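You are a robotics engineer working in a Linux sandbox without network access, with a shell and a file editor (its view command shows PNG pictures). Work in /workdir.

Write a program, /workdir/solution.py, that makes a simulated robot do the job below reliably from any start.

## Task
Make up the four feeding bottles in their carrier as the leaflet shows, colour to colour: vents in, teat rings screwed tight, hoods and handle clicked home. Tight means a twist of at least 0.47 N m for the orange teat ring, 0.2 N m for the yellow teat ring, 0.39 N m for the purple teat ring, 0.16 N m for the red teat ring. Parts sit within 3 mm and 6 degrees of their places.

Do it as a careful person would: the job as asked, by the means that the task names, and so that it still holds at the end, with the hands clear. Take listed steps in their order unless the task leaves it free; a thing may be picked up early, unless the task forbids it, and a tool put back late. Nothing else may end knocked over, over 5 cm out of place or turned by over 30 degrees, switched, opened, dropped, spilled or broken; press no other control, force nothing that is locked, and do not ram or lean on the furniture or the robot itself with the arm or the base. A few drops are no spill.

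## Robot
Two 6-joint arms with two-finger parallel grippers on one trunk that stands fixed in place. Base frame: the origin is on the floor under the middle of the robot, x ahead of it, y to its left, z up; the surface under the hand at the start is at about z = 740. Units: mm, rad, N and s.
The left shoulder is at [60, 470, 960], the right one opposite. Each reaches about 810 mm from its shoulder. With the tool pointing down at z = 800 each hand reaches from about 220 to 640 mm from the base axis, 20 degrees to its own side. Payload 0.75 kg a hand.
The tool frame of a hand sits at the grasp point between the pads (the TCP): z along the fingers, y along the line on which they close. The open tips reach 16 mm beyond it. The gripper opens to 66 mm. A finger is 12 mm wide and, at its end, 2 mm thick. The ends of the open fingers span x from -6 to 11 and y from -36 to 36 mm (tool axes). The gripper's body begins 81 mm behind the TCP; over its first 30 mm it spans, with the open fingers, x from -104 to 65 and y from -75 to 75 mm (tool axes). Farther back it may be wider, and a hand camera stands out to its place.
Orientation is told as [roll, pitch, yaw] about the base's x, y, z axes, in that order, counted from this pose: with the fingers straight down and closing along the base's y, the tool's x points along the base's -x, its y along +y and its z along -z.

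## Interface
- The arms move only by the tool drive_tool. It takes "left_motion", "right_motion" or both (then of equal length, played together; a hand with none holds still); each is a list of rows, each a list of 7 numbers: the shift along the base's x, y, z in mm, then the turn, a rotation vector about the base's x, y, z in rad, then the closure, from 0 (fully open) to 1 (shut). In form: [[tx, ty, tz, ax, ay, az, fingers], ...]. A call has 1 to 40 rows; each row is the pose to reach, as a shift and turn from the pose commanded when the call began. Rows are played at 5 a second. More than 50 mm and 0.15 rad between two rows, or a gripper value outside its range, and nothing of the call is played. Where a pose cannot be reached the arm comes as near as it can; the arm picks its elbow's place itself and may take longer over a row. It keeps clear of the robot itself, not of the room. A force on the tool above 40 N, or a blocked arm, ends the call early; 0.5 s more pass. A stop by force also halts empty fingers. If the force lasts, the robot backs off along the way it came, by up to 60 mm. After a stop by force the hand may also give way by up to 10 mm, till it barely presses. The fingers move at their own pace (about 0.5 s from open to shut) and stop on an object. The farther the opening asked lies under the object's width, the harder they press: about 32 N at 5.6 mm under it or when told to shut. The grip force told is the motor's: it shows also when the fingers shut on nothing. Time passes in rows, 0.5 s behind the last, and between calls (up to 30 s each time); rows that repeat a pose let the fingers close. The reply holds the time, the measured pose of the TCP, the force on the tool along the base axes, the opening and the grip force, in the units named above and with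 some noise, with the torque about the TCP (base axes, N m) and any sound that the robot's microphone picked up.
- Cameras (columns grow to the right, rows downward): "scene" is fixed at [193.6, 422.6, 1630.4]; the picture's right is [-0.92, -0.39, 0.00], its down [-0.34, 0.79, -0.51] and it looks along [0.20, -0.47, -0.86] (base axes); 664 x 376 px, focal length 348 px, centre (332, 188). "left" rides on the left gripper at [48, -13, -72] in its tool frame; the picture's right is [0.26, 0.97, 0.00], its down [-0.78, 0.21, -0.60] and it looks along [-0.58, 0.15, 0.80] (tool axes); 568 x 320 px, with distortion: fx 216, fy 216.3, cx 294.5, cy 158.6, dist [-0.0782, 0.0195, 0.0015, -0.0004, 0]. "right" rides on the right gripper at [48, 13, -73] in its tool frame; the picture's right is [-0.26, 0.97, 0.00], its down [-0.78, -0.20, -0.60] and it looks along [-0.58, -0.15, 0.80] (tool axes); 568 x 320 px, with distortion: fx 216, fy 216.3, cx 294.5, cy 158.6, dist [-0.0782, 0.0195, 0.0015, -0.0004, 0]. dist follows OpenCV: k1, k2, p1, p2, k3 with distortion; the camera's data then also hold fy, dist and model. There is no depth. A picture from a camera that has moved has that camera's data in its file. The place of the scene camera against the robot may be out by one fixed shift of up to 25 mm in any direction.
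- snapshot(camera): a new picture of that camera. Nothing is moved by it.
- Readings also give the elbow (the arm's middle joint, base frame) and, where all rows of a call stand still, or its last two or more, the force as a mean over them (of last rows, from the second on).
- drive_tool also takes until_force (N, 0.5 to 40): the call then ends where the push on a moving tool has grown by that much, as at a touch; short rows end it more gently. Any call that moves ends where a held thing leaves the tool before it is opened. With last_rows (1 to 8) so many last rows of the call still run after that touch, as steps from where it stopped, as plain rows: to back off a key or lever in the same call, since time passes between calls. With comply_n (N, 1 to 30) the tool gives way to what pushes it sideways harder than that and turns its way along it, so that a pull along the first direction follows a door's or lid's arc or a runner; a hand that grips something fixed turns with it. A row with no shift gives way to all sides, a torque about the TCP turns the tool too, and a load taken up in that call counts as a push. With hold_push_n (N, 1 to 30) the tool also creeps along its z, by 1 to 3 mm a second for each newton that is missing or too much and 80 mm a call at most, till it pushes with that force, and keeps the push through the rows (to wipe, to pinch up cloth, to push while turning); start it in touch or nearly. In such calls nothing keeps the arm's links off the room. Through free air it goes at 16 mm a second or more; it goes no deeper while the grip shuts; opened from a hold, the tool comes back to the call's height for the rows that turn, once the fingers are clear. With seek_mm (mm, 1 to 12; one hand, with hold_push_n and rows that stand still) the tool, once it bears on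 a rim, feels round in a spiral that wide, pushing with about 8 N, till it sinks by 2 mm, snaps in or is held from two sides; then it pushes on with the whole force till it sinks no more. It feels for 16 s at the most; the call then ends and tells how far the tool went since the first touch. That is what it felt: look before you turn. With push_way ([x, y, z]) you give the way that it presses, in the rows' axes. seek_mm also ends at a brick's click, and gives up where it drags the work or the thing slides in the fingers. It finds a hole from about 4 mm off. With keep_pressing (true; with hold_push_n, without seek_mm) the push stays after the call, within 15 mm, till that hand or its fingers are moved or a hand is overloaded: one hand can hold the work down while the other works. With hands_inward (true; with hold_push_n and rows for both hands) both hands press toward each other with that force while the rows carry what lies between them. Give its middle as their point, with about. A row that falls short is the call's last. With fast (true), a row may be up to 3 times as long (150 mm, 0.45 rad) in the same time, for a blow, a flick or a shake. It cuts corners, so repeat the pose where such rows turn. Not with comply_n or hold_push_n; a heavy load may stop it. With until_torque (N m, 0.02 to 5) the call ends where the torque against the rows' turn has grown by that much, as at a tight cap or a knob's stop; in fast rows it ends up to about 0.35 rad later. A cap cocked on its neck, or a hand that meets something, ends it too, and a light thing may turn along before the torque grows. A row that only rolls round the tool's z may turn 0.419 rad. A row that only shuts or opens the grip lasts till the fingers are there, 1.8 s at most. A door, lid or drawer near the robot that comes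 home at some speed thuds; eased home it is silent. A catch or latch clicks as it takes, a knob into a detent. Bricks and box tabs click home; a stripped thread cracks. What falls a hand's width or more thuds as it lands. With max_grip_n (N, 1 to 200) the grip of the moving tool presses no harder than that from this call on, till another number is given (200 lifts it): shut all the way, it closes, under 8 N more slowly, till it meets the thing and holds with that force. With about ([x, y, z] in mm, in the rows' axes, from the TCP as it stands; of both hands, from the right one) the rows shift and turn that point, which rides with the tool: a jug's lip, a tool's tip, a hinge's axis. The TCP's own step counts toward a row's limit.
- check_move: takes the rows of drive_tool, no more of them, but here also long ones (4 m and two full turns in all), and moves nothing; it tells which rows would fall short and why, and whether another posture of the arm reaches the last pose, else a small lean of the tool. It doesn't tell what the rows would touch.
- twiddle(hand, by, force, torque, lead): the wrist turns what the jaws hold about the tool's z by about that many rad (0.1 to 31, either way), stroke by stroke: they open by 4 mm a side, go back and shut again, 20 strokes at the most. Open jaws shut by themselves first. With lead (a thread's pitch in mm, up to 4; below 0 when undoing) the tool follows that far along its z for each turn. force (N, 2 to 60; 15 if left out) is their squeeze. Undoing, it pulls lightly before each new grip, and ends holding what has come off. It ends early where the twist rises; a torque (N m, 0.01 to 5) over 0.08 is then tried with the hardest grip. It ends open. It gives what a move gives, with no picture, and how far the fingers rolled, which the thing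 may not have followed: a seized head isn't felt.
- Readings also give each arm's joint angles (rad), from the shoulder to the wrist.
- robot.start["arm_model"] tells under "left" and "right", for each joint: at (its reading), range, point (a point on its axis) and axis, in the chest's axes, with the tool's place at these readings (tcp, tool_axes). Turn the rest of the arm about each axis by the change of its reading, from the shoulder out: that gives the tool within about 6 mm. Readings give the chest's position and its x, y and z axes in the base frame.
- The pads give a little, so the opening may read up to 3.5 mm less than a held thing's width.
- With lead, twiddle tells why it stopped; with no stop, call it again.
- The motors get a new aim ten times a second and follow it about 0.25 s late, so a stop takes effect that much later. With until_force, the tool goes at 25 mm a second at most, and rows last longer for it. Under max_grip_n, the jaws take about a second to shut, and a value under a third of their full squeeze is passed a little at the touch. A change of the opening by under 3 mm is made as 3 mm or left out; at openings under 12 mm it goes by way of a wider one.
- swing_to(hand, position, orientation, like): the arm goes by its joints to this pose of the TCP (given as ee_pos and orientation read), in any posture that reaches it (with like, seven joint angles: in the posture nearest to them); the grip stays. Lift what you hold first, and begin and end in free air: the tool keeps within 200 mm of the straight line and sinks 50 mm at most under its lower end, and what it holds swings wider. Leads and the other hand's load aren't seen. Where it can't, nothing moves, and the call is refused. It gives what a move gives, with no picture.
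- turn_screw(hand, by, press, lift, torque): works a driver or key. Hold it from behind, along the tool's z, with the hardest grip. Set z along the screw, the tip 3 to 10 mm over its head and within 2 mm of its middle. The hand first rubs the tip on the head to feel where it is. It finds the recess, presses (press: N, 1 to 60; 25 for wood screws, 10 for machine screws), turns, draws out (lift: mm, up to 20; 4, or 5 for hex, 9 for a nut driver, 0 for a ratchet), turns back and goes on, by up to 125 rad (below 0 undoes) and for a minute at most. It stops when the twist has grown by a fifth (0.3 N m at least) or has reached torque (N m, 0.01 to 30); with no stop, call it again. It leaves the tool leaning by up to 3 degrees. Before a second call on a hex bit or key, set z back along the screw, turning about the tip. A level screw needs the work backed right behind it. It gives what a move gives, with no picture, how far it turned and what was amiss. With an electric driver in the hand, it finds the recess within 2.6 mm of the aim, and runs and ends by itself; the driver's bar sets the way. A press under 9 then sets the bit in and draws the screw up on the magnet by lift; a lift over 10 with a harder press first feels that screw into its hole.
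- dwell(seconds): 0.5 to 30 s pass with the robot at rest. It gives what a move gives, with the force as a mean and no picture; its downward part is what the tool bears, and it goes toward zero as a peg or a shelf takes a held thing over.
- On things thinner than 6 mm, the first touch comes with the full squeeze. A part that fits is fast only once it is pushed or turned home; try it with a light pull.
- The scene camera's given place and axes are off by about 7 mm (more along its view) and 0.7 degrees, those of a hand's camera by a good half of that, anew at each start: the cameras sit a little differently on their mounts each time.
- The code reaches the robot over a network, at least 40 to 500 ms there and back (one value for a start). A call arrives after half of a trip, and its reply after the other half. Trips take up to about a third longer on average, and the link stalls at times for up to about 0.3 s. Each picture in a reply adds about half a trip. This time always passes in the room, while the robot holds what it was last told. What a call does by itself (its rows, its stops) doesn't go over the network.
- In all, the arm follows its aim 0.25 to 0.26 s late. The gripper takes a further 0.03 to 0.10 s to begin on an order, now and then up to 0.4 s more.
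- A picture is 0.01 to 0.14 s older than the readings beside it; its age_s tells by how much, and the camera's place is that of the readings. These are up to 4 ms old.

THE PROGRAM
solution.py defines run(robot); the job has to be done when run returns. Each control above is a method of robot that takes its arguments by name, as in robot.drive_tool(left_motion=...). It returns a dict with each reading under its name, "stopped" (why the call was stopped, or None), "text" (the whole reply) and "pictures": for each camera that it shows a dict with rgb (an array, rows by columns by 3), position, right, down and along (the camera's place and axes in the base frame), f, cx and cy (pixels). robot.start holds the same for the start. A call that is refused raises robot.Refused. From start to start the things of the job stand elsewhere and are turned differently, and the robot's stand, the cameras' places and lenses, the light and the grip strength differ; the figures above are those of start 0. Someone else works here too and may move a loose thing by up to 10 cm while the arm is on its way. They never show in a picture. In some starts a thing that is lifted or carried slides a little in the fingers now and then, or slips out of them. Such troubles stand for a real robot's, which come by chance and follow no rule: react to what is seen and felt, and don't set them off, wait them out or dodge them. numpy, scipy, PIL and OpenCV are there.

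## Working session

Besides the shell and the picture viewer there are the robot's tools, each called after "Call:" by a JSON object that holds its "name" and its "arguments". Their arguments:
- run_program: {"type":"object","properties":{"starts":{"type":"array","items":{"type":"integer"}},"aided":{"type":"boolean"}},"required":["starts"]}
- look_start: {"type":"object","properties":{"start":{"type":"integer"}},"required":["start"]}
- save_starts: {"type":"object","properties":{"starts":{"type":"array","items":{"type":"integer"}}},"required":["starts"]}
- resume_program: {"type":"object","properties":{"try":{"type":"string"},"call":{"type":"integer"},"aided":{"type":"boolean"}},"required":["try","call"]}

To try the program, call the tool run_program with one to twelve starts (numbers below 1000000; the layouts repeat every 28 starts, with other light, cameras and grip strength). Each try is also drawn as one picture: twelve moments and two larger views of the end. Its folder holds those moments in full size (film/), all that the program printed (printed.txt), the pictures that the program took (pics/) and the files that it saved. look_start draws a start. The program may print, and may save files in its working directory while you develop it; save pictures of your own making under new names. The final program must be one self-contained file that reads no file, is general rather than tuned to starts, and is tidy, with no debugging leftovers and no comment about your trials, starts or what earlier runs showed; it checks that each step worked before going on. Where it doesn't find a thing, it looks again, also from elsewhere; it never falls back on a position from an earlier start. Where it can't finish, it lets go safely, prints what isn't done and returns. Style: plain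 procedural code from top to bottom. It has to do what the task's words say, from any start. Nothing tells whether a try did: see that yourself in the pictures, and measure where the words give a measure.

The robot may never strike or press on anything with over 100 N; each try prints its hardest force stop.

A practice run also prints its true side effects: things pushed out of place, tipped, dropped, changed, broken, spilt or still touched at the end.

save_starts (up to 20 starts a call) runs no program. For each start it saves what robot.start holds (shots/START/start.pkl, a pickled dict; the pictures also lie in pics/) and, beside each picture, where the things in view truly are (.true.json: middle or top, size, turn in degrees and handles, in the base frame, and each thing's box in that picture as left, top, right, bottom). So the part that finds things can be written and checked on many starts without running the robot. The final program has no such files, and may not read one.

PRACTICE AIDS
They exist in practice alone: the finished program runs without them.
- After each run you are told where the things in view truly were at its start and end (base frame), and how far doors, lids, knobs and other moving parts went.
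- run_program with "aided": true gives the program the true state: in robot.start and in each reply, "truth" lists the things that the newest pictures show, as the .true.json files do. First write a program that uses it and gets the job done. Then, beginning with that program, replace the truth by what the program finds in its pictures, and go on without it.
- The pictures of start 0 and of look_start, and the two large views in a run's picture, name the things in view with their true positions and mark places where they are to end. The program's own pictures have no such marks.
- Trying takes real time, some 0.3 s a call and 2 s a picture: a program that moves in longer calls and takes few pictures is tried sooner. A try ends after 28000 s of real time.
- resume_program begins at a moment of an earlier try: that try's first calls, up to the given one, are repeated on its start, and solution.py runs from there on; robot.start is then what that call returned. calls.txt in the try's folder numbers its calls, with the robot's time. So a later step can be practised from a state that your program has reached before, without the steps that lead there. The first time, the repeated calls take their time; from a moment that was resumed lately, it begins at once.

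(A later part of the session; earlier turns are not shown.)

```bash
cd /workdir/dev; cat p7_survey.py p8_carry.py
```

```text
# ---------------------------------------------------------------- getting to know the table

def begin(robot):
    start = robot.start
    S.clear()
    S.update(robot=robot, things=[], snapped=False, frictions=[0.12], random=np.random.default_rng(0), P=np.diag(np.tile(ARM_SIGMA, 2) ** 2))
    for hand in HANDS:
        S[hand] = make_arm(start, hand)
        S[hand]['mount'] = inverse(read_pose(start, hand)) @ picture_pose(start['pictures'][hand])
    take_readings(start)


def middle_of(kinds, otherwise):
    places = [where(t)[:3, 3] for kind in kinds for t in things(kind) if not t['lost']]
    return np.r_[np.mean(places, 0)[:2] if places else otherwise, TRAY + 30]


def missing(kinds):
    return [kind for colour in COLOURS + (None,) for kind in wanted_kinds(colour) if kind in kinds]


def add_tray(side, kinds, views):
    """Lays a tray under its rows of parts, then moves it till the pictures show green inside its rim and none outside."""
    rows = [np.array([where(t)[:3, 3] for t in things(kind)]) for kind in kinds]
    along = np.linalg.svd(np.concatenate([row - row.mean(0) for row in rows]))[2][0]
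    R = rot_z(np.arctan2(-along[0] * np.sign(along[1]), abs(along[1])))
    pose = frame((*np.mean([row.mean(0) - R[:, 0] * ROWS[kind] for row, kind in zip(rows, kinds)], 0)[:2], TRAY), R)
    out = np.repeat(rot_z(np.arange(4) * np.pi / 2)[..., 0], 15, 0)
    rim = (out + np.cross(UP, out) * np.tile(np.linspace(-0.85, 0.85, 15), 4)[:, None]) * (110, 140, 0) + 4 * UP
    for step in (5.0, 2.0, 1.0) if views else ():
        x, y, yaw = step * np.mgrid[-3:4, -3:4, -3:4].reshape(3, -1)
        poses = pose @ frame(np.c_[x, y, 0 * x], rot_z(yaw / 150))
        X = (rim + np.array([-1, 1])[:, None, None, None] * (step + 1.5) * out) @ poses[:, :3, :3].transpose(0, 2, 1) + poses[:, None, :3, 3]
        inside, outside = sum(sample(view['maps'][SHADES.index('green')], pixels(view, X)).sum(-1) for view in views)
        pose = poses[(inside - outside).argmax()]
    return add_thing('tray', side, pose, np.zeros(6))


def survey():
    """Finds the parts, and with them the errors of both arms."""
    groups = {'left': ('bottle', 'vent'), 'right': ('ring', 'hood', 'handle')}
    views = []
    for sweep in range(4):
        for hand in HANDS[::-1]:
            side = S[hand]['shoulder'][1] / abs(S[hand]['shoulder'][1])
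            if sweep and not missing(groups[hand] + ('socket',)):
                continue
            wander = np.random.default_rng(sweep).uniform(-1, 1, 3) * (sweep > 0)
            for kinds, y, turn, lean in ((groups[hand], 280, 0.0, 0.4), (groups[hand], 280, 0.8, 0.55), (groups[hand], 280, -0.8, 0.3),
                                         (('carrier',), 20, -0.4, 0.5), (('carrier',), 20, 0.5, 0.8), (groups[hand], 280, 0.2, 0.75)):
                target = middle_of(kinds, (450, side * y + 20)) + 60 * wander * (1, 1, 0)
                views.append(view_from(hand, target, 360, side * turn + wander[2], lean))
        if not missing(set(RESTS) - {'vent'}):
            break
    else:
        return False
    views = [view for view in views if view]
    trays = [where(add_tray('left', ('bottle',), views)), where(add_tray('right', ('ring', 'hood'), views))]
    across = trays[0][:3, 3] - trays[1][:3, 3]
    S['desk'] = frame((*where(the('carrier'))[:2, 3], TRAY), rot_z(np.arctan2(-across[0], across[1]) + 0.05))
    return True


def nearer_hand(point):
    return min(HANDS, key=lambda hand: norm(S[hand]['shoulder'] - point))


def rest(hand):
    """Takes a hand up and to its own side."""
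    shoulder = S[hand]['shoulder']
    inward = -0.35 * np.sign(shoulder[1])
    return travel(hand, joints_for(hand, grasp_pose(shoulder + 290 * heading(inward) + UP * 110, inward, 0.25), 1))


def inspect(thing):
    """Looks at a loose thing from close by and from two sides; it counts as lost if it doesn't look as it should."""
    supports = []
    for turn in (0.8, -0.8, 0.0):
        point = apply(where(thing), UP * thing['bulk'][-1, 2] / 2)
        hand = nearer_hand(point)
        if held_by(hand):
            hand = OTHER[hand]
        loosen(thing, doubt(thing, 4))
        if view_from(hand, point, 240, turn, 0.4):
            supports.append(thing['support'])
        if len(supports) > 1 and supports[-1] > 0.6:
            return
    thing['lost'] |= max(supports, default=1) < 0.55


def search(found, near):
    """With empty hands, looks round a point and then over the whole table, till found() says that it is enough."""
    sweep = [apply(S['desk'], (x, y, 20)) for x in (-20, 130, -110) for y in (0, 220, -220, 440, -440)]
    for hand in () if found() else HANDS:
        put_down(hand)
    stops = [(near, turn, lean) for turn, lean in ((0, 0.3), (1.0, 0.6), (-1.0, 0.6))]
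    stops += [(point, turn, 0.35) for turn in (0, 1.2) for point in sorted(sweep, key=lambda p: norm(p - near))]
    for point, turn, lean in stops:
        if found():
            break
        hand = nearer_hand(point)
        if norm(tool(OTHER[hand])[:3, 3] - point) < 300:
            rest(OTHER[hand])
        if not held_by(hand):
            view_from(hand, np.r_[point[:2], TRAY + 40], 320, turn, lean)
    return found()


# ---------------------------------------------------------------- taking and placing

# Grips: height on the thing's axis, depth beyond the TCP, width there, opening beforehand, tilts of the hand in degrees.
GRIPS = {'bottle': [(74, 3, 49.6, 66, [88]), (106, 10, 36, 58, range(0, 61, 10)), (70, 4, 49.6, 66, range(0, 61, 15))],
         'capped': [(74, 3, 49.6, 66, [88]), (106, 10, 47, 66, range(0, 61, 10)), (70, 4, 49.6, 66, range(30, 61, 15))],
         'vent': [(73, 8, 35.8, 52, range(0, 101, 10)), (48, 11, 10, 23, [60, 80, 100]), (28, 12, 10, 23, [80, 100])],
         'ring': [(7, 12, 47, 64, range(0, 101, 10))],
         'hood': [(14, 8, 44.5, 60, range(0, 131, 10))],
         'handle': [(187, 8, 16, 40, range(0, 91, 10)), (158, 12, 14, 32, [45, 55, 65]), (146, 12, 14, 32, [35, 45]), (100, 12, 14, 32, [90])]}
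TOP_HEAVY = ('vent', 'handle')
# How far over its seat a thing is let go or pressed, and by how much it may stop short of that.
LAST_STEPS = {'bottle': (-0.5, 4.5), 'vent': (9, 9), 'hood': (4, 9), 'handle': (3, 4.5)}
# How far a seated thing may be off: sideways, in degrees, and upward while it is not pressed home.
LEEWAY = {'bottle': (3.5, 4, 0), 'vent': (3.5, 7, 0), 'ring': (3, 5, 0), 'hood': (3, 8, 6), 'handle': (5, 6, 6)}


def grips_of(thing):
    """Rows of: height, depth, width, opening, tilt, flip."""
    kind = 'capped' if thing['kind'] == 'bottle' and any(t['kind'] == 'ring' for t in riders(thing)) else thing['kind']
    return np.array([(*grip[:4], np.radians(tilt), flip) for grip in GRIPS[kind] for tilt in grip[4] for flip in (0, 1) if tilt or not flip])


def grip_poses(thing):
    """The tool's pose in the thing's axes, for each grip and azimuth."""
    height, depth, _, _, tilt, flip = grips_of(thing).T[..., None]
    R = tool_axes(AZIMUTHS, tilt, flip)
    pad = 0.0 if thing['kind'] == 'ring' else 3.0
    return frame(UP * height[..., None] - pad * R[..., 0] - depth[..., None] * R[..., 2], R)


def grip_costs(hand, thing, pose):
    """The cost of taking or leaving the thing at a pose, for each grip and azimuth."""
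    grips, tools = grips_of(thing), grip_poses(thing)
    if norm(pose[:3, 3] - S[hand]['shoulder']) > 900:
        return np.full(tools.shape[:2], np.inf)
    wide, width = (np.repeat(grips[:, k], len(AZIMUTHS)) for k in (3, 2))
    cost = rate(hand, thing, pose, tools.reshape(-1, 4, 4), wide, width)[0].reshape(tools.shape[:2])
    T = pose @ tools
    cost = cost + 0.8 * np.arccos(np.clip(-T[..., 2, 2], -1, 1)) + 12 * np.abs(T[..., 2, 1]) * (pose[2, 2] < 0.9)
    if thing['kind'] == 'handle':
        cost[(grips[:, :1] > 180) & (np.abs(np.cos(AZIMUTHS)) > 0.01)] = np.inf
    return cost


def leaving_costs(hand, thing, pose):
    """The same for a place where the thing may be turned as suits the arm."""
    cost = grip_costs(hand, thing, pose)
    if thing['kind'] == 'handle':
        return np.minimum(cost, np.roll(cost, len(AZIMUTHS) // 2, 1))
    return np.broadcast_to(cost.min(1, keepdims=True), cost.shape)


def spots_for(thing, lying):
    """Free places on and between the trays where a thing can stand, or lie, while it is gripped anew."""
    tilt, height = next(rest for rest in RESTS[thing['kind']] if (0 < rest[0] < 3) == lying)
    left, right = where(the('tray', 'left')), where(the('tray', 'right'))
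    points = [apply(left, (50, y, 0)) for y in (0, -70, 70)] + [apply(right, (-20, y, 0)) for y in (0, 70, -70)]
    if not lying:
        points += [apply(left, (x, y, 0)) for x in (0, 50) for y in (-105, 105)] + [apply(right, (x, y, 0)) for x in (-62, 20) for y in (99, 33, -33)]
        points += [share * apply(left, (x, -140, 0)) + (1 - share) * apply(right, (x, 140, 0)) for share in (0.15, 0.85, 0.3, 0.7, 0.5) for x in (-75, 0)]
    solids, spots = solids_but(thing), []
    for point, yaw in product(points, np.arange(0, 6.28, 0.785 if lying else 7)):
        R = rot_z(yaw) @ rot_y(tilt)
        spot = frame(np.r_[point[:2] - R[:2, 2] * thing['bulk'][-1, 2] / 2, floor_under(point) + height], R)
        if gaps(lining(thing, spot), solids).min() > 6 and norm(twist(where(thing), spot)[:3]) > 30:
            spots.append(spot)
    return spots


def holding(hand):
    """Whether the fingers still have the thing, which may have slid till they caught a narrower part of it."""
    thing, opening = held_by(hand), S[hand]['opening']
    if thing is not None and opening < thing['width'] - 7:
        corners = [(abs(2 * r - opening - 1.5), z) for t in family(thing)
                   for r, z in np.concatenate([part['profile'] for part in t['pieces']]) + (0, (inverse(where(thing)) @ where(t))[2, 3])]
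        misfit, height = min([corner for corner in corners if corner[1] > thing['height']], default=(np.inf, 0))
        if misfit < 6 and opening > 10 and S['reply'][hand + '_grip_force'] > 4:
            put(thing, hand, where(thing) @ frame((thing['height'] - height) * UP), SLID)
            thing.update(height=height, width=opening + 1.5)
        else:
            lose(thing)
    return held_by(hand) is not None


def in_the_way(other, lines):
    return clearance(other, S[other]['q'][None], OPEN, arm_solids(OTHER[other], lines))[0] < 5


def approach(hand, goal, lines):
    """Takes an arm to a posture, the other one out of its way and clear of the postures that will follow."""
    if in_the_way(OTHER[hand], lines):
        rest(OTHER[hand])
    return travel(hand, goal) or (not bumped() and rest(OTHER[hand]) and travel(hand, goal))


def watch(hand, point, lines, turn=None):
    """Takes an empty hand to where its camera sees a point, clear of the other arm's postures."""
    Y = apply(inverse(true_camera(hand, S[hand]['q'])), point)
    in_view = norm(Y) < 480 and abs(Y[0]) < 0.5 * Y[2] and -0.55 < Y[1] / Y[2] < -0.27
    if not (held_by(hand) or in_view and turn is None):
        travel(hand, viewpoint(hand, point, 370, heading(outward(hand, point) + (turn or 0)) * 0.81 - UP * 0.58, lines))


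def pick(hand, thing, grip, azimuth):
    """Takes a thing with one of its grips and lifts it free."""
    height, _, width, wide = grips_of(thing)[grip, :4]
    G = grip_poses(thing)[grip, azimuth]
    planned = where(thing)
    lines = rate(hand, thing, planned, G[None], wide, width)[1][0]
    set_opening(hand, wide)
    if not approach(hand, lines[3], lines[[0, 3, 6]]):
        return False
    for back in (BACK, 22):
        loosen(thing, doubt(thing, 3 if back == BACK else 1))
        look(hand)
        if thing['lost'] or norm(twist(planned @ G, where(thing) @ G)[:3]) > 12:
            move(hand, backed(tool(hand), BACK - back))
            return False
        T = backed(where(thing) @ G, 22 * (back == BACK))
        if not move(hand, T, step=20 if back == BACK else 9) or settle(hand, T, 1.0, 2) > 8 or bumped():
            move(hand, backed(where(thing) @ G, BACK))
            return False
    lift, before = lift_for(thing, where(thing)), where(thing)
    set_grip(hand, 0, max_grip_n=12 if thing['kind'] == 'hood' else 200)
    if abs(S[hand]['opening'] - width + 1.5) > 5:
        set_grip(hand, wide)
        move(hand, backed(tool(hand), BACK))
        loosen(thing, doubt(thing, 10))
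        look(hand)
        return False
    pose = inverse(tool(hand)) @ before
    point, axis = apply(pose, UP * height), pose[:3, 2]
    R = swing(axis, axis * (1, 0, 1)) @ pose[:3, :3]
    if thing['on'] is not None:
        loosen(root_of(thing), doubt(root_of(thing), 1.5))
    put(thing, hand, tool(hand) @ frame(point * (1, 0, 1) - R[:, 2] * height, R), IN_HAND * 0.6)
    thing.update(grip=(grip, azimuth), height=height, width=width, wide=wide, home=False)
    move(hand, shifted(tool(hand), UP * lift), step=12)
    if holding(hand):
        look(hand)
    return holding(hand)


def let_go(hand, on, pose, sigma):
    thing = held_by(hand)
    set_grip(hand, thing['wide'])
    put(thing, on, pose, sigma)
    move(hand, backed(tool(hand), BACK), step=15)


def ways_to(hand, goal):
    """For each turn of the held thing about its axis at a goal: the turn, its cost and the postures of its lines."""
    thing = held_by(hand)
    turns = frame(R=rot_z(np.array([0, np.pi]) if thing['kind'] == 'handle' else AZIMUTHS))
    return turns, *rate(hand, thing, goal, turns @ inverse(thing['pose']), thing['wide'], thing['width'])


def hover(hand, on, seat):
    """Brings the held thing over its seat. Gives the tool's pose as a function of the thing's height over the seat."""
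    thing = held_by(hand)
    turns, cost, lines = ways_to(hand, base_pose(on) @ seat)
    k = (cost + 0.2 * np.abs(lines[:, 0] - S[hand]['q']).sum(1)).argmin()
    if not (np.isfinite(cost[k]) and approach(hand, lines[k, 6], lines[k, [0, 3, 6]]) and holding(hand)):
        return None
    return lambda height: shifted(base_pose(on) @ seat @ turns[k], UP * height) @ inverse(thing['pose'])


def aim_at(hand, aim, height, on):
    """Looks with both hands and sets the held thing right at a height over its seat."""
    thing = held_by(hand)
    lines = joints_for(hand, np.array([aim(0), backed(aim(0), BACK), aim(height + 5)]), S[hand]['q'][4])
    point, turns = (aim(height + 13) @ thing['pose'])[:3, 3], [0.6, -0.6]
    watch(OTHER[hand], point, lines)
    loosen(thing, IN_HAND * 0.7)
    loosen(root_of(on), doubt(root_of(on), 1.5))
    for _ in range(3):
        look(hand)
        look(OTHER[hand])
        while thing['support'] < 0.4 and turns and holding(hand) and not held_by(OTHER[hand]):
            watch(OTHER[hand], point, lines, turns.pop())
            look(OTHER[hand])
        off = twist(tool(hand), aim(height))
        if root_of(on)['lost'] or not holding(hand) or norm(off[:3]) > 30:
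            return False
        settle(hand, aim(height))
        if norm(off[:2]) < 3 and norm(off[3:5]) < 2:
            break
    return holding(hand)


def lower(hand, aim, height, step=6, short=4.5):
    """Lowers the held thing; tells whether it got there."""
    moved = move(hand, aim(height), step=step, free=False)
    return moved and tool(hand)[2, 3] - aim(height)[2, 3] < short and holding(hand)


def place(hand, on, seat, click=False):
    """Puts the held thing on a seat, which is given in the axes of the thing that it goes on, or on a free spot."""
    thing = held_by(hand)
    entry = lift_for(thing, base_pose(on) @ seat) - 12
    last, short = LAST_STEPS[thing['kind']] if on else (-0.5, 8)
    aim = hover(hand, on, seat)
    if aim is None:
        return False
    S['snapped'] = False
    for _ in range(3):
        if on is None:
            look(hand)
            settle(hand, aim(entry + 6), 1.2, 2)
        elif not aim_at(hand, aim, entry + 7, on):
            return False
        if lower(hand, aim, max(entry - 9, last)) and lower(hand, aim, last, 10, short):
            settle(hand, aim(last), 1.5, 1)
            if click:
                set_grip(hand, 0, max_grip_n=200)
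                thing['home'] = push_home(hand, aim(1), (10, 18, 24, 28))
            pose = aim(0) @ thing['pose']
            if on is None:
                let_go(hand, None, shifted(pose, (where(thing) - pose)[:3, 3] * (1, 1, 0)), np.zeros(6))
            else:
                let_go(hand, on, pose, np.array([1.0, 1.0, 2.0, 2.0, 2.0, 0]))
            loosen(root_of(thing), doubt(root_of(thing), 2))
            return True
        move(hand, aim(entry + 10), step=12)
        if not holding(hand):
            return False
    return False


def best_grip(costs):
    """The cost, hand, grip and azimuth of the cheapest entry."""
    return min(((cost.min(), hand, *np.unravel_index(cost.argmin(), cost.shape)) for hand, cost in costs.items()), key=lambda o: o[0])


def best_detour(thing, first, wanted):
    """The cheapest way by a spot: its cost, the first hand, grip and azimuth, and the spot."""
    best = (np.inf,)
    for lying in (False, True)[thing['kind'] in TOP_HEAVY:]:
        for spot in spots_for(thing, lying):
            if best[0] < (12 if lying else 6):
                break
            there = {hand: leaving_costs(hand, thing, spot) for hand in HANDS}
            onward = best_grip({hand: there[hand] + wanted[hand] for hand in HANDS})[0]
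            cost, *how = best_grip({hand: there[hand] + first[hand] for hand in HANDS})
            best = min(best, (cost + min(onward, 40 + 20 * lying) + 3 + 3 * lying, *how, spot), key=lambda o: o[0])
    return best


def take(thing, wanted):
    """Gets a thing into a hand with a grip for which wanted(hand) tells a finite cost; gives that hand."""
    refused = {hand: np.zeros(grip_poses(thing).shape[:2]) for hand in HANDS}
    unsure = False
    for _ in range(8):
        if thing['on'] in HANDS:
            holding(thing['on'])
        if thing['lost'] and (not search(lambda: not thing['lost'], where(thing)[:3, 3]) or thing['on'] is not None):
            return None
        if thing['on'] is None and (unsure or lies(thing)):
            inspect(thing)
            if thing['lost']:
                continue
        onward = {hand: wanted(hand) for hand in HANDS}
        if thing['on'] in HANDS:
            first = {hand: refused[hand] + np.inf for hand in HANDS}
            first[thing['on']][thing['grip']] = 0
        else:
            first = {hand: grip_costs(hand, thing, where(thing)) + refused[hand] + (np.inf if held_by(hand) else 0) for hand in HANDS}
        plan = (*best_grip({hand: first[hand] + onward[hand] for hand in HANDS}), None)
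        if plan[0] > 9 and not (thing['on'] in HANDS and np.isfinite(plan[0])):
            plan = min(plan, best_detour(thing, first, onward), key=lambda o: o[0])
        if not np.isfinite(plan[0]):
            if unsure or thing['on'] is not None:
                return None
            unsure = True
            continue
        _, hand, grip, azimuth, spot = plan
        if thing['on'] != hand and not pick(hand, thing, grip, azimuth):
            refused[hand][grip, np.arange(azimuth - 2, azimuth + 3) % len(AZIMUTHS)] += 1
        elif spot is None:
            return hand
        elif place(hand, None, spot):
            look(hand)
    return None


def confirm(thing, seat, hand):
    """Looks whether a thing sits on its seat; if not, it counts as loose."""
    seen = 0
    for k, (viewer, turn) in enumerate(((hand, None), (OTHER[hand], None), (hand, 0.0), (hand, 1.0), (hand, -1.0))):
        if turn is None:
            look(viewer)
        elif not view_from(viewer, apply(where(thing), UP * thing['bulk'][-1, 2]), 220, turn, 0.7):
            continue
        seen += thing['support'] > 0.5
        if seen and k > 0:
            break
    shift, tilt, proud = LEEWAY[thing['kind']]
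    top = UP * thing['bulk'][-1, 2]
    if seen and norm((apply(thing['pose'], top) - apply(seat, top))[:2]) < shift + 1.5 and -shift < thing['pose'][2, 3] - seat[2, 3] < shift + proud \
            and np.degrees(angle(thing['pose'][:3, 2], seat[:3, 2])) < tilt:
        pose = frame(seat[:3, 3] + UP * np.clip(thing['pose'][2, 3] - seat[2, 3], 0, proud), swing(thing['pose'][:3, 2], seat[:3, 2]) @ thing['pose'][:3, :3])
        put(thing, thing['on'], base_pose(thing['on']) @ pose, standing(0.7))
        thing['home'] |= thing['kind'] in ('bottle', 'vent')
        return True
    put(thing, None, where(thing), np.array([4, 4, 3, 5, 5, 0]))
    thing.update(lost=not seen, home=False)
    return False


def put_down(hand):
    """Stands or lays what a hand holds on a free spot."""
    if not holding(hand):
        return True
    look(hand)
    thing = held_by(hand)
    spots = [(ways_to(hand, spot)[1].min() + (8 if lying else 30 * (thing['kind'] in TOP_HEAVY)), spot)
             for lying in (False, True) for spot in spots_for(thing, lying)]
    for cost, spot in sorted(spots, key=lambda o: o[0])[:4]:
        if np.isfinite(cost) and holding(hand) and place(hand, None, spot):
            look(hand)
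    return held_by(hand) is None


def bring(thing, on, seat, click=False):
    """Takes a thing from wherever it is and seats it; where that fails twice, it is gripped anew."""
    for attempt in range(5):
        if root_of(on)['lost'] and not search(lambda: not root_of(on)['lost'], where(on)[:3, 3]):
            return False
        hand = take(thing, lambda hand: leaving_costs(hand, thing, where(on) @ seat))
        if hand is None:
            return False
        if place(hand, on, seat, click) and confirm(thing, seat, hand):
            return True
        if attempt % 2 and holding(hand):
            put_down(hand)
    return False
```

```bash
cd /workdir/dev; cat p9_ring.py p9_z.py
```

```text
# ---------------------------------------------------------------- screwing a ring on

TWISTS = {'orange': 0.47, 'yellow': 0.2, 'purple': 0.39, 'red': 0.16}
ROLL = 2.8
BY_BAND, BY_RING = (0, 0), (2, 0)
THREAD = 9.5


def first_grip(thing, only):
    """Costs that allow nothing but the first of a thing's grips, and that with one hand."""
    shape = grip_poses(thing).shape[:2]
    return lambda hand: np.where((np.arange(shape[0])[:, None] == 0) & (hand == only), np.zeros(shape), np.inf)


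def ring_posture(bottle_pose, hold, height, roll):
    """The right arm's posture that has the ring in line with the bottle at a height over its foot; hold is the ring's pose in the hand."""
    T = bottle_pose @ frame(UP * height) @ inverse(hold)
    for _ in range(2):
        q = joints_for('right', T, 1)
        T = bottle_pose @ frame(R=rot_z(-S['right']['sign'] * (roll - q[..., 5]))) @ np.linalg.inv(bottle_pose) @ T
    return joints_for('right', T, 1)


def station(bottle, hold):
    """The left arm's posture that holds the bottle low and where the right hand can turn the ring on it."""
    x, y, z, turn = (a.ravel() for a in np.meshgrid(np.arange(260, 500, 20), np.arange(-240, 121, 30), TRAY + np.array([25, 55, 100, 150, 190]), np.arange(-0.9, 0.91, 0.3)))
    here = where(bottle)
    azimuth = np.arctan2(y - S['left']['shoulder'][1], x - S['left']['shoulder'][0]) + turn
    along = tool('left')[:3, 2]
    poses = frame(np.c_[x, y, z], rot_z(azimuth - np.arctan2(along[1], along[0])) @ swing(here[:3, 2], UP) @ here[:3, :3])
    left, cost = postures('left', (poses @ inverse(bottle['pose']))[:, None])
    right = [ring_posture(poses, hold, height, 0.0) for height in (95, 150)]
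    front = apply(inverse(S['desk']), poses[:, :3, 3])[:, 0]
    cost = cost + 0.5 * (strain(right[0]) + strain(right[1])) + (z - TRAY) / 60 + 3 * ramp(front, -70, -150)
    solids = solids_but(bottle, held_by('right'))
    order = np.argsort(cost)[:np.isfinite(cost).sum()]
    for some in np.array_split(order, len(order) // 40 + 1):
        gap = clearance('left', left[some, 0], S['left']['opening'], solids, load_balls('left'))
        for roll in np.arange(-2.8, 2.9, 0.7):
            gap = np.minimum(gap, clearance('right', right[0][some] + (0, 0, 0, 0, 0, roll), OPEN, solids))
        if (gap > 15).any():
            return left[some[gap > 15][0], 0]
    return None


def astray(thing):
    """Whether a held part has slid too far in the fingers, or the bottle has tipped toward the left hand, where the right one would graze it."""
    if thing['on'] not in HANDS:
        return False
    point = UP * grips_of(thing)[thing['grip'][0], 0]
    off = norm(apply(grip_poses(thing)[thing['grip']] @ thing['pose'], point) - point)
    return off > (9 if thing['kind'] == 'bottle' else 6) or thing['on'] == 'left' and thing['pose'][2, 2] < -0.11


def ring_height(bottle, hold):
    return (inverse(where(bottle)) @ tool('right') @ hold)[2, 3]


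def felt_twist():
    """The torque against tightening, the wrist's own friction included."""
    return -float(read_pose(S['reply'], 'right')[:3, 2] @ S['reply']['right_torque'])


def turn_ring(axis, hold, heights, roll, **options):
    """Rolls the right wrist to an angle, round a fixed axis and from one height on it to another."""
    start = S['right']['q'][5]
    shares = np.linspace(0, 1, 2 + int(abs(roll - start) / 0.14))[1:]
    path = [ring_posture(axis, hold, np.interp(s, (0, 1), heights), start + s * (roll - start)) for s in shares]
    return follow('right', path, free=False, **options)


def land_ring(bottle, ring):
    """Brings the ring down over the bottle's neck. Gives the bottle's pose before they touched."""
    def over(pose, height):
        return true_tool('right', ring_posture(pose, ring['pose'], height, -ROLL))

    above = over(where(bottle), 150)
    if not travel('right', joints_for('right', shifted(above, -30 * above[:3, 0]), 1)):
        return None
    loosen(bottle, IN_HAND * 0.7)
    loosen(ring, IN_HAND * 0.3)
    look('right')
    look('left')
    move('right', over(where(bottle), 150), over(where(bottle), 126), step=15)
    for aside, direction in ((0, 0), (0, 0), (1.8, 0), (1.8, 2.1), (1.8, 4.2)):
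        look('left')
        look('right')
        if not (holding('left') and holding('right')) or astray(bottle) or astray(ring):
            break
        axis = shifted(where(bottle), aside * heading(direction))
        for _ in range(5):
            if norm(twist(tool('right'), over(axis, 124))[:2]) < 1.1:
                break
            move('right', over(axis, 124))
        move('right', over(axis, 109), step=4, free=False)
        if ring_height(bottle, ring['pose']) < 114:
            move('right', over(axis, 101), step=4, free=False)
            if ring_height(bottle, ring['pose']) < 110:
                return axis
        move('right', over(axis, 128), step=8)
        loosen(bottle, IN_HAND * 0.7)
    move('right', shifted(tool('right'), 20 * UP))
    return None


def release_ring(bottle, ring, axis, hold):
    """Lets go of the ring on the bottle and finds both anew."""
    if not holding('left'):
        return
    height = ring_height(bottle, hold)
    moved = (tool('right') @ hold)[:3, 3] - apply(where(bottle), UP * height)
    put(bottle, 'left', shifted(where(bottle), moved * ramp(norm(moved), 2, 5)), IN_HAND * (1 + norm(moved) / 8))
    lean_on('right', ring_posture(axis, hold, height, S['right']['q'][5]), np.zeros(3), 1)
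    set_grip('right', OPEN, max_grip_n=200)
    put(ring, bottle, where(bottle) @ (RING_SEAT if ring['home'] else frame(UP * height)), np.array([0.3, 0.3, 1.5, 1.0, 1.0, 0]))
    look('right')
    look('left')


def start_thread(bottle, ring):
    """Sets the ring on and gives it its first turn; takes it off again if it binds."""
    axis, hold = land_ring(bottle, ring), ring['pose']
    if axis is None:
        return False
    for roll in np.linspace(-ROLL, ROLL, 4)[1:]:
        if not turn_ring(axis, hold, (96, 96), roll, until_torque=0.25):
            turn_ring(axis, hold, (104, 112), -ROLL, until_torque=0.5)
            move('right', shifted(tool('right'), 35 * UP), step=5, until_force=12)
            if ring_height(bottle, hold) > 120 or not holding('right'):
                return False
            break
        S['frictions'].append(felt_twist())
    ring['turned'] = S['right']['q'][5] + ROLL
    release_ring(bottle, ring, axis, hold)
    return holding('left')


def twist_on(needed, before):
    """Twists the ring on in ever smaller steps, till it has twice taken the needed torque with some to spare, or takes no more.

    Gives the torques between ring and bottle, each the mean of what both hands felt."""
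    goal, felt, peak = 1.15 * needed + 0.06, [0.0], S['right']['q'][5]
    while sorted(before + felt)[-2] < goal and S['right']['q'][5] < min(peak + 0.1, ROLL + 0.15):
        step = np.clip((goal - max(before + felt)) / (5 * needed), 0.025, 0.15)
        if not (drive('right', [command('right') + (0, 0, 0, 0, 0, step)] * 3) and holding('left')):
            break
        felt.append((felt_twist() - np.median(S['frictions']) - S['reply']['left_torque'][2] - 0.01) / 2)
        peak = S['right']['q'][5] if felt[-1] == max(felt) else peak
    return felt


def leave_to_right(bottle, ring, hold):
    """The left hand lets go and leaves the bottle to the right one, which has it by the ring."""
    drive('right', [S['right']['q'] - sag('right', S['right']['q'])] * 2)
    set_grip('left', OPEN)
    put(bottle, 'right', tool('right') @ hold @ inverse(RING_SEAT), IN_HAND * 1.5)
    put(ring, bottle, where(bottle) @ RING_SEAT, standing(0.5))
    bottle.update(grip=BY_RING, height=106, width=47, wide=OPEN, lost=False)
    look('left')


def renew_grip(bottle, ring, hold):
    """The left hand takes the bottle afresh while the right one has it by the ring."""
    height, depth, width = grips_of(bottle)[0, :3]
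    leave_to_right(bottle, ring, hold)
    settle('left', shifted(tool('left'), apply(where(bottle), UP * height) - apply(tool('left'), (3, 0, depth))), 1.2)
    set_grip('left', 0)
    put(bottle, 'left', where(bottle), IN_HAND)
    bottle.update(grip=BY_BAND, height=height, width=width)


def tighten(bottle, ring, hold):
    """Gives the torque that the ring has taken. Where the bottle slips too soon, it is gripped afresh."""
    needed, felt = TWISTS[ring['colour']], [0.0]
    drive('right', [command('right')] * 3, max_grip_n=200)
    for attempt in range(4):
        if attempt:
            renew_grip(bottle, ring, hold)
        felt += twist_on(needed, felt)
        taken = np.mean(sorted(felt)[-2:])
        if not (0.3 < taken < needed + 0.07 and S['right']['q'][5] < ROLL - 0.1 and holding('left')):
            break
    return taken


def run_down(bottle, ring):
    """One more stroke: runs the ring down in a light grip and, once it sits, tightens it in a hard one.

    A ring that resists elsewhere than at the end of its thread has to do so again in another grip."""
    hold, height = inverse(grip_poses(ring)[0, 0]), ring['pose'][2, 3] - 3
    start, end = -1.2 if ring['resisted'] else -ROLL, ROLL - 0.6
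    drive('right', [np.r_[command('right')[:5], start]])
    look('right')
    axis = where(bottle)
    settle('right', true_tool('right', ring_posture(axis, hold, height, start)), 1.5)
    hold, taken = hold @ frame(UP * 3), 0.0
    for _ in range(4):
        set_grip('right', 0, max_grip_n=8)
        heights = height - 0.6 * (np.array([S['right']['q'][5], end]) - start)
        if S['right']['opening'] < 42 or turn_ring(axis, hold, heights, end, until_torque=0.07) or not holding('left'):
            break
        taken = tighten(bottle, ring, hold)
        if taken > 0.1 or S['right']['q'][5] > end - 0.2:
            break
    resists = taken > TWISTS[ring['colour']] + 0.02
    ring['turned'] += S['right']['q'][5] - start
    ring['home'] = resists and (ring['resisted'] or abs(ring['turned'] - THREAD) < 0.9)
    ring['resisted'] = resists
    if S['right']['opening'] > 42 and (not holding('left') or ring['home'] and suits_right_hand(bottle)):
        leave_to_right(bottle, ring, hold)
        move('left', backed(tool('left'), BACK + 20))
        look('left')
    else:
        release_ring(bottle, ring, axis, hold)


def suits_right_hand(bottle):
    seat = where(the('carrier')) @ socket_seat(bottle['colour'])
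    return leaving_costs('right', bottle, seat)[BY_RING] + 1 < leaving_costs('left', bottle, seat)[BY_BAND]


def hold_out(bottle, ring):
    """Takes the bottle with the left hand and the ring with the right one, and holds the bottle ready."""
    for part in (ring, bottle):
        if astray(part):
            put_down(part['on'])
    parts = [(bottle, 'left')] + [(ring, 'right')] * (ring['on'] is not bottle)
    if not (all(take(part, first_grip(part, hand)) for part, hand in parts) and bottle['on'] == 'left'):
        return False
    left = station(bottle, ring['pose'] if ring['on'] == 'right' else inverse(grip_poses(ring)[0, 0]))
    return left is not None and approach('left', left, left[None]) and holding('left')


def screw_ring(ring):
    bottle = the('bottle', ring['colour'])
    for _ in range(4):
        if not (part_on(bottle, 'vent')['home'] and hold_out(bottle, ring)):
            return False
        if ring['on'] is bottle:
            if not travel('right', ring_posture(where(bottle), inverse(grip_poses(ring)[0, 0]), 150, -ROLL)):
                continue
        elif not start_thread(bottle, ring):
            continue
        for _ in range(4):
            if holding('left') and not ring['home'] and not astray(bottle):
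                run_down(bottle, ring)
        if held_by('right') is None:
            move('right', backed(tool('right'), 75))
            rest('right')
        if ring['home']:
            return True
    return False


# ---------------------------------------------------------------- the job

def socket_seat(colour):
    return frame((*SOCKETS[colour], 6))


def seat_bottle(bottle):
    return bring(bottle, the('carrier'), socket_seat(bottle['colour']))


def loose_vents():
    return [t for t in things('vent') if not isinstance(t['on'], dict) and not t['lost']]


def fit_vent(bottle):
    if part_on(bottle, 'vent') and confirm(part_on(bottle, 'vent'), VENT_SEAT, 'left'):
        return True
    if not search(loose_vents, where(the('tray', 'left'))[:3, 3]):
        return False
    onward = np.minimum(leaving_costs('left', loose_vents()[0], where(bottle) @ VENT_SEAT), 50)
    vent = min(loose_vents(), key=lambda t: np.minimum(grip_costs('left', t, where(t)) + onward, 100).min() + t['misses'])
    vent['misses'] += 3
    return bring(vent, bottle, VENT_SEAT)


def press(thing, height):
    """Presses on a thing's top with the shut fingertips until it snaps in."""
    azimuth, tilt, flip = (a.ravel() for a in np.meshgrid(AZIMUTHS[::2], np.radians(np.arange(0, 61, 10)), (0, 1)))
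    R = tool_axes(azimuth, tilt, flip)
    corner = np.where(tilt == 0, 3.4, np.where(flip, -1.6, 8.4))
    tools = frame(UP * height - corner[:, None] * R[..., 0] - 16.3 * R[..., 2], R)
    options = {hand: rate(hand, thing, where(thing), shifted(tools, 4 * UP), 0, 0) for hand in HANDS}
    cost, hand, k = best_grip({hand: cost + 2 * tilt + 0.2 * np.abs(q[:, 0] - S[hand]['q']).sum(1) for hand, (cost, q) in options.items()})
    lines = options[hand][1][k]
    if not (np.isfinite(cost) and approach(hand, lines[2], lines[[0, 3]])):
        return False
    look(hand)
    set_opening(hand, 0)
    settle(hand, shifted(where(thing) @ tools[k], 8 * UP), 1.0)
    S['snapped'] = False
    thing['home'] = push_home(hand, where(thing) @ tools[k], (10, 18, 24, 29, 33, 36))
    move(hand, shifted(tool(hand), 15 * UP), backed(shifted(tool(hand), 15 * UP), 45))
    set_grip(hand, OPEN)
    loosen(thing, np.array([0.5, 0.5, 2.0, 1.0, 1.0, 0]))
    return hand


def click_on(thing, on, seat, height):
    """Seats a thing that snaps in, and presses on it if it has not done so in the grip."""
    if thing['on'] is not on and not bring(thing, on, seat, True):
        return False
    hand = not thing['home'] and press(thing, height)
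    return (not hand or confirm(thing, seat, hand)) and thing['home']


def click_hood(hood):
    return click_on(hood, the('ring', hood['colour']), HOOD_SEAT, 48)


def click_handle(handle):
    """Where no hand can both take the handle and set it in the right way round, it first stands it in turned."""
    def cost(seat):
        return best_grip({hand: taking[hand] + leaving_costs(hand, handle, where(carrier) @ seat) for hand in HANDS})[0]

    carrier = the('carrier')
    if handle['on'] is None and upright(handle):
        taking = {hand: grip_costs(hand, handle, where(handle)) for hand in HANDS}
        if cost(HANDLE_SEAT) > 8:
            turned = min((HANDLE_SEAT @ frame(3 * UP, rot_z(a)) for a in AZIMUTHS[3:36:3]), key=cost)
            if cost(turned) < 8 and bring(handle, carrier, turned):
                put(handle, None, where(handle), doubt(handle, 2))
    return click_on(handle, carrier, HANDLE_SEAT, 194)


def far_first(kind, hand):
    carrier = where(the('carrier'))
    return sorted(things(kind), key=lambda t: -norm((carrier @ socket_seat(t['colour']))[:3, 3] - S[hand]['shoulder']))


def open_steps():
    """What is still to do, in the leaflet's order: a description, the step and the thing that it is about."""
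    bottles = far_first('bottle', 'left')
    steps = [('%s is not in its socket', seat_bottle, t) for t in bottles if not t['home']]
    steps += [('%s has no vent', fit_vent, t) for t in bottles if not (part_on(t, 'vent') and part_on(t, 'vent')['home'])]
    steps += [('%s is not screwed tight', screw_ring, t) for t in far_first('ring', 'left') if not t['home']]
    steps += [('%s is not clicked home', click_hood, t) for t in far_first('hood', 'right') if not t['home']]
    return steps + [('%s is not clicked home', click_handle, t) for t in things('handle') if not t['home']]


def work():
    failures = []
    for _ in range(60):
        if not open_steps():
            break
        words, step, thing = open_steps()[0]
        if not (all(put_down(hand) for hand in HANDS if held_by(hand) is not thing) and step(thing)):
            failures.append(words % thing['name'])
            if failures.count(failures[-1]) > 3:
                break


def run(robot):
    begin(robot)
    if not survey():
        print('Nothing is done. Not found:', ', '.join(missing(set(RESTS))))
        return
    work()
    for hand in HANDS:
        put_down(hand)
        rest(hand)
    for words, _, thing in open_steps():
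        print('Not done: the', words % thing['name'])
```

```bash
cd /workdir/dev; cat dv.py lk.py t59.py; cat dbg.py x20.py x21.py tail.py mk.sh ev.sh lg.sh
```

```text
# dev helpers: load the parts into this namespace
import os
os.environ['OMP_NUM_THREADS']='1';os.environ['OPENBLAS_NUM_THREADS']='1'
import glob,pickle,json,time,sys,types
for _f in sorted(glob.glob('/workdir/dev/p[0-9]_*.py')): exec(compile(open(_f).read(),_f,'exec'))
from mont import mont
cv2.setNumThreads(1)
np.set_printoptions(precision=2,suppress=True,linewidth=190)
def fake(start): return types.SimpleNamespace(start=start)
def overlay(view,s=1.15,some=None,hid=False):
    im=cv2.resize((np.clip(view['image'],0,1)[...,::-1]**.8*255).astype(np.uint8),None,fx=s,fy=s,interpolation=cv2.INTER_CUBIC)
    if hid:
        cs,_=cv2.findContours(cv2.resize(view['hidden'],im.shape[1::-1]).round().astype(np.uint8),cv2.RETR_LIST,cv2.CHAIN_APPROX_NONE); cv2.drawContours(im,cs,-1,(255,0,255),1)
    for thing,points,normal,inner in expected_edges(view,some or S['things']):
        uv=pixels(view,apply(where(thing),points)); f,good,free=find_edges(view,uv,normal,inner,2); r=((uv-f)*normal).sum(1)
        for a,e,g in zip(uv,r,good): cv2.circle(im,tuple(np.int32(((a+.5)*s-.5)*16)),11,(0,0,255) if not g else (0,255,0) if abs(e)<.7 else (255,255,255) if e>0 else (0,0,0),-1,cv2.LINE_AA,4)
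    return im

def run_dir(r): return glob.glob(f'/workdir/runs/{r}*')[0] if '_' not in r else '/workdir/runs/'+r.replace('_','_start').replace('startstart','start')
def load_look(r,n):
    hand,p,before,truth=pickle.load(open(f'{run_dir(r)}/looks/{n}.pkl','rb')); p['rgb']=cv2.imdecode(p['rgb'],1)
    S.clear(); S.update(pickle.loads(before)); S['robot']=types.SimpleNamespace(snapshot=lambda camera:dict(pictures={camera:p}),truth=truth,n=n,t=0); return hand,p
def load_ck(r,n):
    d,n=pickle.load(open(glob.glob(f'{run_dir(r)}/ck_{n}_*.pkl')[0],'rb')); S.clear(); S.update(d); S['robot']=types.SimpleNamespace(n=n,t=0,truth=None)
def relook(r,n,s=1.12,hid=False):
    hand,p=load_look(r,n); v=look(hand); im=overlay(v,s,hid=hid); cv2.putText(im,f'{n} {hand}',(4,14),0,.45,(255,255,255)); return v,im
def sheet(ims,cols=2,name='a'):
    h=max(i.shape[0] for i in ims); w=max(i.shape[1] for i in ims); ims=[np.pad(i,((0,h-i.shape[0]),(0,w-i.shape[1]),(0,0))) for i in ims]
    ims+= [ims[0]*0]*(-len(ims)%cols); cv2.imwrite(f'/workdir/v/{name}.png',np.vstack([np.hstack(ims[k:k+cols]) for k in range(0,len(ims),cols)]))
exec(open('/workdir/dev/dv.py').read())
ims=[]
for n in sys.argv[2:]:
    v,im=relook(sys.argv[1],int(n),1.12 if len(sys.argv)>3 else 2); ims.append(im)
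    print(n,[(t['name'],"%.2f"%t["support"],'LOST'*t['lost']) for t in S['things'] if t['shown'] and t['support']<.6])
sheet(ims,2 if len(ims)>1 else 1)
exec(open('/workdir/dev/dv.py').read())
ims=[]
for n in (870,873,874,876,880,881):
    hand,p=load_look('029_0',n); v=look(hand); t=the('handle'); T0=where(t); st=pickle.dumps({k:x for k,x in S.items() if k!='robot'})
    J=thing_jacobian(t)-lever(T0[:3,3]-where(the('carrier'))[:3,3])@thing_jacobian(the('carrier'))
    print(n,hand,'sup %.2f'%t['support'],t['shown'],'sigma',np.sqrt(np.diag(J@S['P']@J.T))[:3],'y axis',tool('right')[:3,1],'cam',camera(v)[:3,3])
    for turn,sig in ((0,2*IN_HAND),(0,SLID),(.15,SLID),(-.15,SLID)):
        S.update(pickle.loads(st)); t=the('handle')
        put(t,'right',tool('right')@frame(R=rot_y(turn))@t['pose'],np.zeros(6)); loosen(t,sig); absorb(v,[t]); print('   ',turn,'%.2f'%t['support'],twist(T0,where(t)),'bar',apply(where(t),187*UP)-apply(T0,187*UP))


# ---- dev only
import pickle, time, os, sys, functools
np.set_printoptions(precision=1,suppress=True,linewidth=220)
cv2.setNumThreads(1)
class Abort(Exception): pass
class Spy:
    def __init__(s,r): s.r=r; s.start=r.start; s.Refused=r.Refused; s.n=0; s.truth=r.start.get('truth'); s.t=0
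    def __getattr__(s,name):
        def f(**k):
            if s.t>LIMIT[0] or LIMIT[1]<0: checkpoint('abort'); raise Abort()
            try: r=getattr(s.r,name)(**k); s.n+=1
            except s.Refused as e: s.n+=1; say('!! REFUSED',name,str(e)[:300]); raise
            if 'time_s' in r: s.t=r['time_s']
            if name=='snapshot': s.truth=r.get('truth'); s.pic=r['pictures']
            else:
                extra=[l for l in r['text'].split('\n') if l and not l.startswith(('left_','right_','chest','time_s','left joints','right joints',' stops so','stops so'))]
                if extra or name!='drive_tool': say('!!',name[:5],*[e[:330] for e in extra])
            return r
        return f
DEPTH=[0]; LIMIT=[3000,12]
def say(*a): print(f"[{S['robot'].n} {S['robot'].t:.0f}]"+' '*DEPTH[0],*a,file=open('log.txt','a'))
def brief(h,tag=''):
    r=S['reply']; T=tool(h)
    say(f"{tag} p={T[:3,3]} F={np.array(r.get(h+'_mean force',r[h+'_ft_force']))} T={r[h+'_torque']} op={r[h+'_opening']} gf={r[h+'_grip_force']}")
def state(): return {k:v for k,v in S.items() if k not in('robot',)}
def checkpoint(name):
    d=state(); d={**d,**{h:{k:v for k,v in S[h].items() if k!='rays'} for h in HANDS}}
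    pickle.dump((d,S['robot'].n),open(f"ck_{S['robot'].n}_{name}.pkl",'wb'))
def restore(robot,path):
    if not path.endswith('pkl'): import glob; path=glob.glob('/workdir/runs/%s/ck_%s_*.pkl'%tuple(path.split(':')))[0]
    d,n=pickle.load(open(path,'rb')); S.clear(); S.update(d); S['robot']=robot; robot.n=n
    if 'left_ee_pos' in robot.start: take_readings(robot.start)
TRUE={'carrier':('bottle carrier',18),'bottle':('banded',56),'ring':('teat ring',28.5),'hood':('hood',24),'vent':('vent',37.2),'handle':('handle',97)}
FIT=[np.zeros(3)]
def matches():
    for t in S['things']:
        if t['kind'] not in TRUE: continue
        key,h=TRUE[t['kind']]; T=where(t); c=apply(T,(0,0,h))
        cand=[u for u in S['robot'].truth or [] if key in u['name'] and (t['colour'] is None or t['colour'] in u['name'])]
        u=min(cand,key=lambda u:norm(c-u['centre'])) if cand else None
        if u and t['kind']=='vent' and norm(c-u['centre'])>30 and not t['shown']: u=None
        yield t,T,c,u
def errors():
    out=[]; M=list(matches()); A=lambda c:np.array([[1,0,-c[1]/300],[0,1,(c[0]-450)/300]])
    good=[(A(c),(c-u['centre'])[:2]) for t,T,c,u in M if u and t['on'] is None and t['support']>.5 and t['kind']!='vent' and norm(c-u['centre'])<20]
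    if good:
        J=np.concatenate([g[0] for g in good]+[np.eye(3)*.7]); r=np.concatenate([g[1] for g in good]+[FIT[0]*.7]); FIT[0]=np.linalg.lstsq(J,r,rcond=None)[0]
    for t,T,c,u in M:
        e=''
        if u:
            d=c-u['centre']-np.r_[A(c)@FIT[0],0]; dt=np.degrees(angle(T[:3,2],UP))-u['tilt']
            if norm(d)>2.2 or abs(dt)>3 or t['on'] in HANDS: e='(%d,%d,%d|%d)'%(*np.round(d),round(dt))
        if (t['shown'] and t['support']<.5) or t['lost'] or (e and (t['on'] in HANDS or t['support']>0 or norm(d)>6)):
            out.append((t['colour'] or '')[:1]+t['kind'][0].upper()+('a' if t['kind']=='handle' else '')+('*' if t['on'] in HANDS else '')+('!' if t['lost'] else '')+'%d'%min(9,t['support']*10)+e)
    return 'ok%d '%sum(t['support']>=.5 for t in S['things'])+' '.join(out)
def short(a):
    if isinstance(a,dict): return a.get('name','{}')
    if isinstance(a,np.ndarray): return str(a[:3,3]) if a.shape==(4,4) else str(a) if a.size<7 else 'arr'
    if isinstance(a,(tuple,list)): return '('+','.join(short(x) for x in a[:4])+')'
    if callable(a): return 'fn'
    return '%.2f'%a if isinstance(a,float) else str(a)
def trace(name,before=True,ck=False):
    f=globals()[name]
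    def g(*a,**k):
        if ck and DEPTH[0]<=ck-1: checkpoint(name)
        if before: say(name,*[short(x) for x in a])
        DEPTH[0]+=1; t=time.process_time()
        try: r=f(*a,**k)
        finally: DEPTH[0]-=1
        if r is False or r is None and name in('route','viewpoint'): LIMIT[1]-=name!='viewpoint'; say(name,'FAILED',*([] if before else [short(x) for x in a]))
        return r
    globals()[name]=g
_look=look
def look(hand):
    t=time.process_time(); before=pickle.dumps({**state(),**{h:{k:v for k,v in S[h].items() if k!='rays'} for h in HANDS}}); v=_look(hand)
    p=dict(S['robot'].pic[hand]); p['rgb']=cv2.imencode('.png',p['rgb'])[1]
    os.makedirs('looks',exist_ok=True); pickle.dump((hand,p,before,S['robot'].truth),open(f"looks/{S['robot'].n}.pkl",'wb'))
    say('look',hand[0],'%.1fs'%(time.process_time()-t),errors()); return v
_settle=settle
def settle(hand,T,*a,**k):
    d0=twist(tool(hand),T); n=S['robot'].n; r=_settle(hand,T,*a,**k); d=twist(tool(hand),T)
    if norm(d[:3])>1.3: say('settle',d0[:3],'->',d,S['robot'].n-n)
    return r
for _n in('route','viewpoint'): trace(_n,False)
for _n in('seat_bottle','fit_vent','screw_ring','click_hood','click_handle'):
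    if _n in globals(): trace(_n,True,1)
for _n in('pick','place','rest','confirm','press'): trace(_n)
for _n in('hover','aim_at','travel','take','approach'): trace(_n,False)
_lower=lower
def lower(hand,aim,height,*a):
    r=_lower(hand,aim,height,*a); say('lower %.0f'%height,twist(aim(height),tool(hand))[:3],np.array(S['reply'][hand+'_ft_force']),r); return r
_set_grip=set_grip
def set_grip(hand,o,**k):
    r=_set_grip(hand,o,**k)
    if o==0: say('shut',hand[0],S['reply'][hand+'_opening'],S['reply'][hand+'_grip_force'])
    return r
_pick=pick
def pick(hand,thing,grip,az):
    g=grips_of(thing)[grip]; say('grip h%.0f tilt %.0f flip %d'%(g[0],np.degrees(g[4]),g[5])); return _pick(hand,thing,grip,az)
_confirm=confirm
def confirm(thing,seat,hand):
    global put
    p=put
    def q(t,*a): say('seen at',t['pose'][:3,3]-seat[:3,3],t['pose'][:2,2]*57); return p(t,*a)
    put=lambda t,*a:(q if t is thing and sys._getframe(1).f_code.co_name=='confirm' else p)(t,*a)
    try: return _confirm(thing,seat,hand)
    finally: put=p
for _n in('land_ring','start_thread','tighten','run_down','leave_to_right','renew_grip','lose','release_ring','hold_out','put_down','search'): trace(_n)
_felt=felt_twist
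def felt_twist():
    v=_felt(); b=held_by('left'); say('twist %.2f q5 %.2f left %.2f'%(v,S['right']['q'][5],S['reply']['left_torque'][2]),apply(inverse(where(b)),tool('right')[:3,3]) if b else '',S['right']['opening']); return v
_lean=lean_on
def lean_on(hand,q,force,*a):
    r=_lean(hand,q,force,*a)
    if force[2]: say('lean %.0f'%force[2],twist(true_tool(hand,q),tool(hand))[:3],np.array(S['reply'][hand+'_ft_force']),r)
    return r
_turn=turn_ring
def turn_ring(axis,hold,heights,roll,**k):
    b=held_by('left'); rel=lambda:(inverse(where(b))@tool('right')@hold)[:3,3] if b else ''; a=rel(); r=_turn(axis,hold,heights,roll,**k); say('turn',a,'->',rel(),'q5 %.2f'%S['right']['q'][5],r); return r
_tighten=tighten
def tighten(b,r,h):
    v=_tighten(b,r,h); say('taken %.2f'%v,r['name']); return v
_astray=astray
def astray(t):
    v=_astray(t)
    if v: say('ASTRAY',t['name'],t['pose'][:3,3],t['pose'][:3,2]*57)
    return v
_whole=run
def run(robot):
    robot=Spy(robot); LIMIT[:]=[2600,30]; _whole(robot); checkpoint('end'); print('t %.0f calls %d cpu %.0f'%(robot.t,robot.n,time.process_time()))
def yaws():
    r=S['robot'].r.snapshot(camera='scene'); t={u['name']:u for u in r['truth']}
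    b,g=t.get('orange banded bottle'),t.get('orange teat ring')
    return (b['yaw'],g['yaw'],(b['yaw']-g['yaw'])%360,b['centre'],b['tilt']) if b and g else list(t)
def tighten(needed):
    print('before',yaws(),S['reply']['right_grip_force'])
    drive('right', [command('right')] * 3, max_grip_n=200)
    for k in range(22):
        drive('right', [command('right') + (0, 0, 0, 0, 0, 0.1 if k<2 else 0.04)] * 3)
        r=S['reply']; print('%.2f %.2f q5 %.3f gf %.0f %.0f op %.1f %.1f'%(_felt(),r['left_torque'][2],S['right']['q'][5],r['right_grip_force'],r['left_grip_force'],r['right_opening'],r['left_opening']),*yaws())
    raise Abort()
def run(robot):
    robot=Spy(robot); restore(robot,'027_start25:567'); LIMIT[:]=[2600,5]
    screw_ring(the('ring','orange'))

_run=run
def run(robot):
    try: _run(robot)
    except Abort: print('ABORT')
    except Exception:
        import traceback; open('trace.txt','w').write(traceback.format_exc()); print(traceback.format_exc()[-500:]); checkpoint('crash')
#!/bin/bash
# mk.sh [extra files]: builds solution.py
cd /workdir; cat dev/p[0-9]_*.py "$@" > solution.py; python3 -m py_compile solution.py
#!/bin/bash
# ev.sh run : events of each start
for d in /workdir/runs/$1_start*; do echo "== $(basename $d) $(grep -c ' pick [lr]' $d/log.txt) picks; taken $(grep -o 'taken [0-9.-]* [a-z]' $d/log.txt | sed 's/taken //; s/ //' | tr '\n' ' ') $(grep -o 'hardest press[^:]*: [0-9]*' $d/log.txt | tail -1 | sed 's/.*: /arm /')"
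grep -E 'FAILED|ASTRAY| lose |renew_grip|left the tool|passed its|leant|blocked|thud|crack|REFUSED|out of reach| press ' $d/log.txt | grep -v 'viewpoint FAILED' | grep -v 'hardest press of base, trunk or arm so far: [0-9.]* N$' | sed -E 's/ +/ /g; s/^\[([0-9]+) [0-9]+\]/\1/; s/FAILED/!/; s/hardest press[^N]*N//; s/; the commanded.*//; s/drive stopped in row//; s/\[[^]]*\]//g; s/ arr| fn//g' | cut -c1-70 | tr '\n' ';' | cut -c1-${W:-700}; echo; done
#!/bin/bash
# lg.sh run from to [exclude regex]
d=/workdir/runs/${1/_/_start}
awk -v a=$2 -v b=$3 '{n=substr($1,2)+0} n>=a&&n<=b' $d/log.txt | grep -Ev "${4:-^\$}" | sed -E 's/ +/ /g; s/\[ /[/g; s/ \]/]/g' | cut -c1-${W:-260}
```

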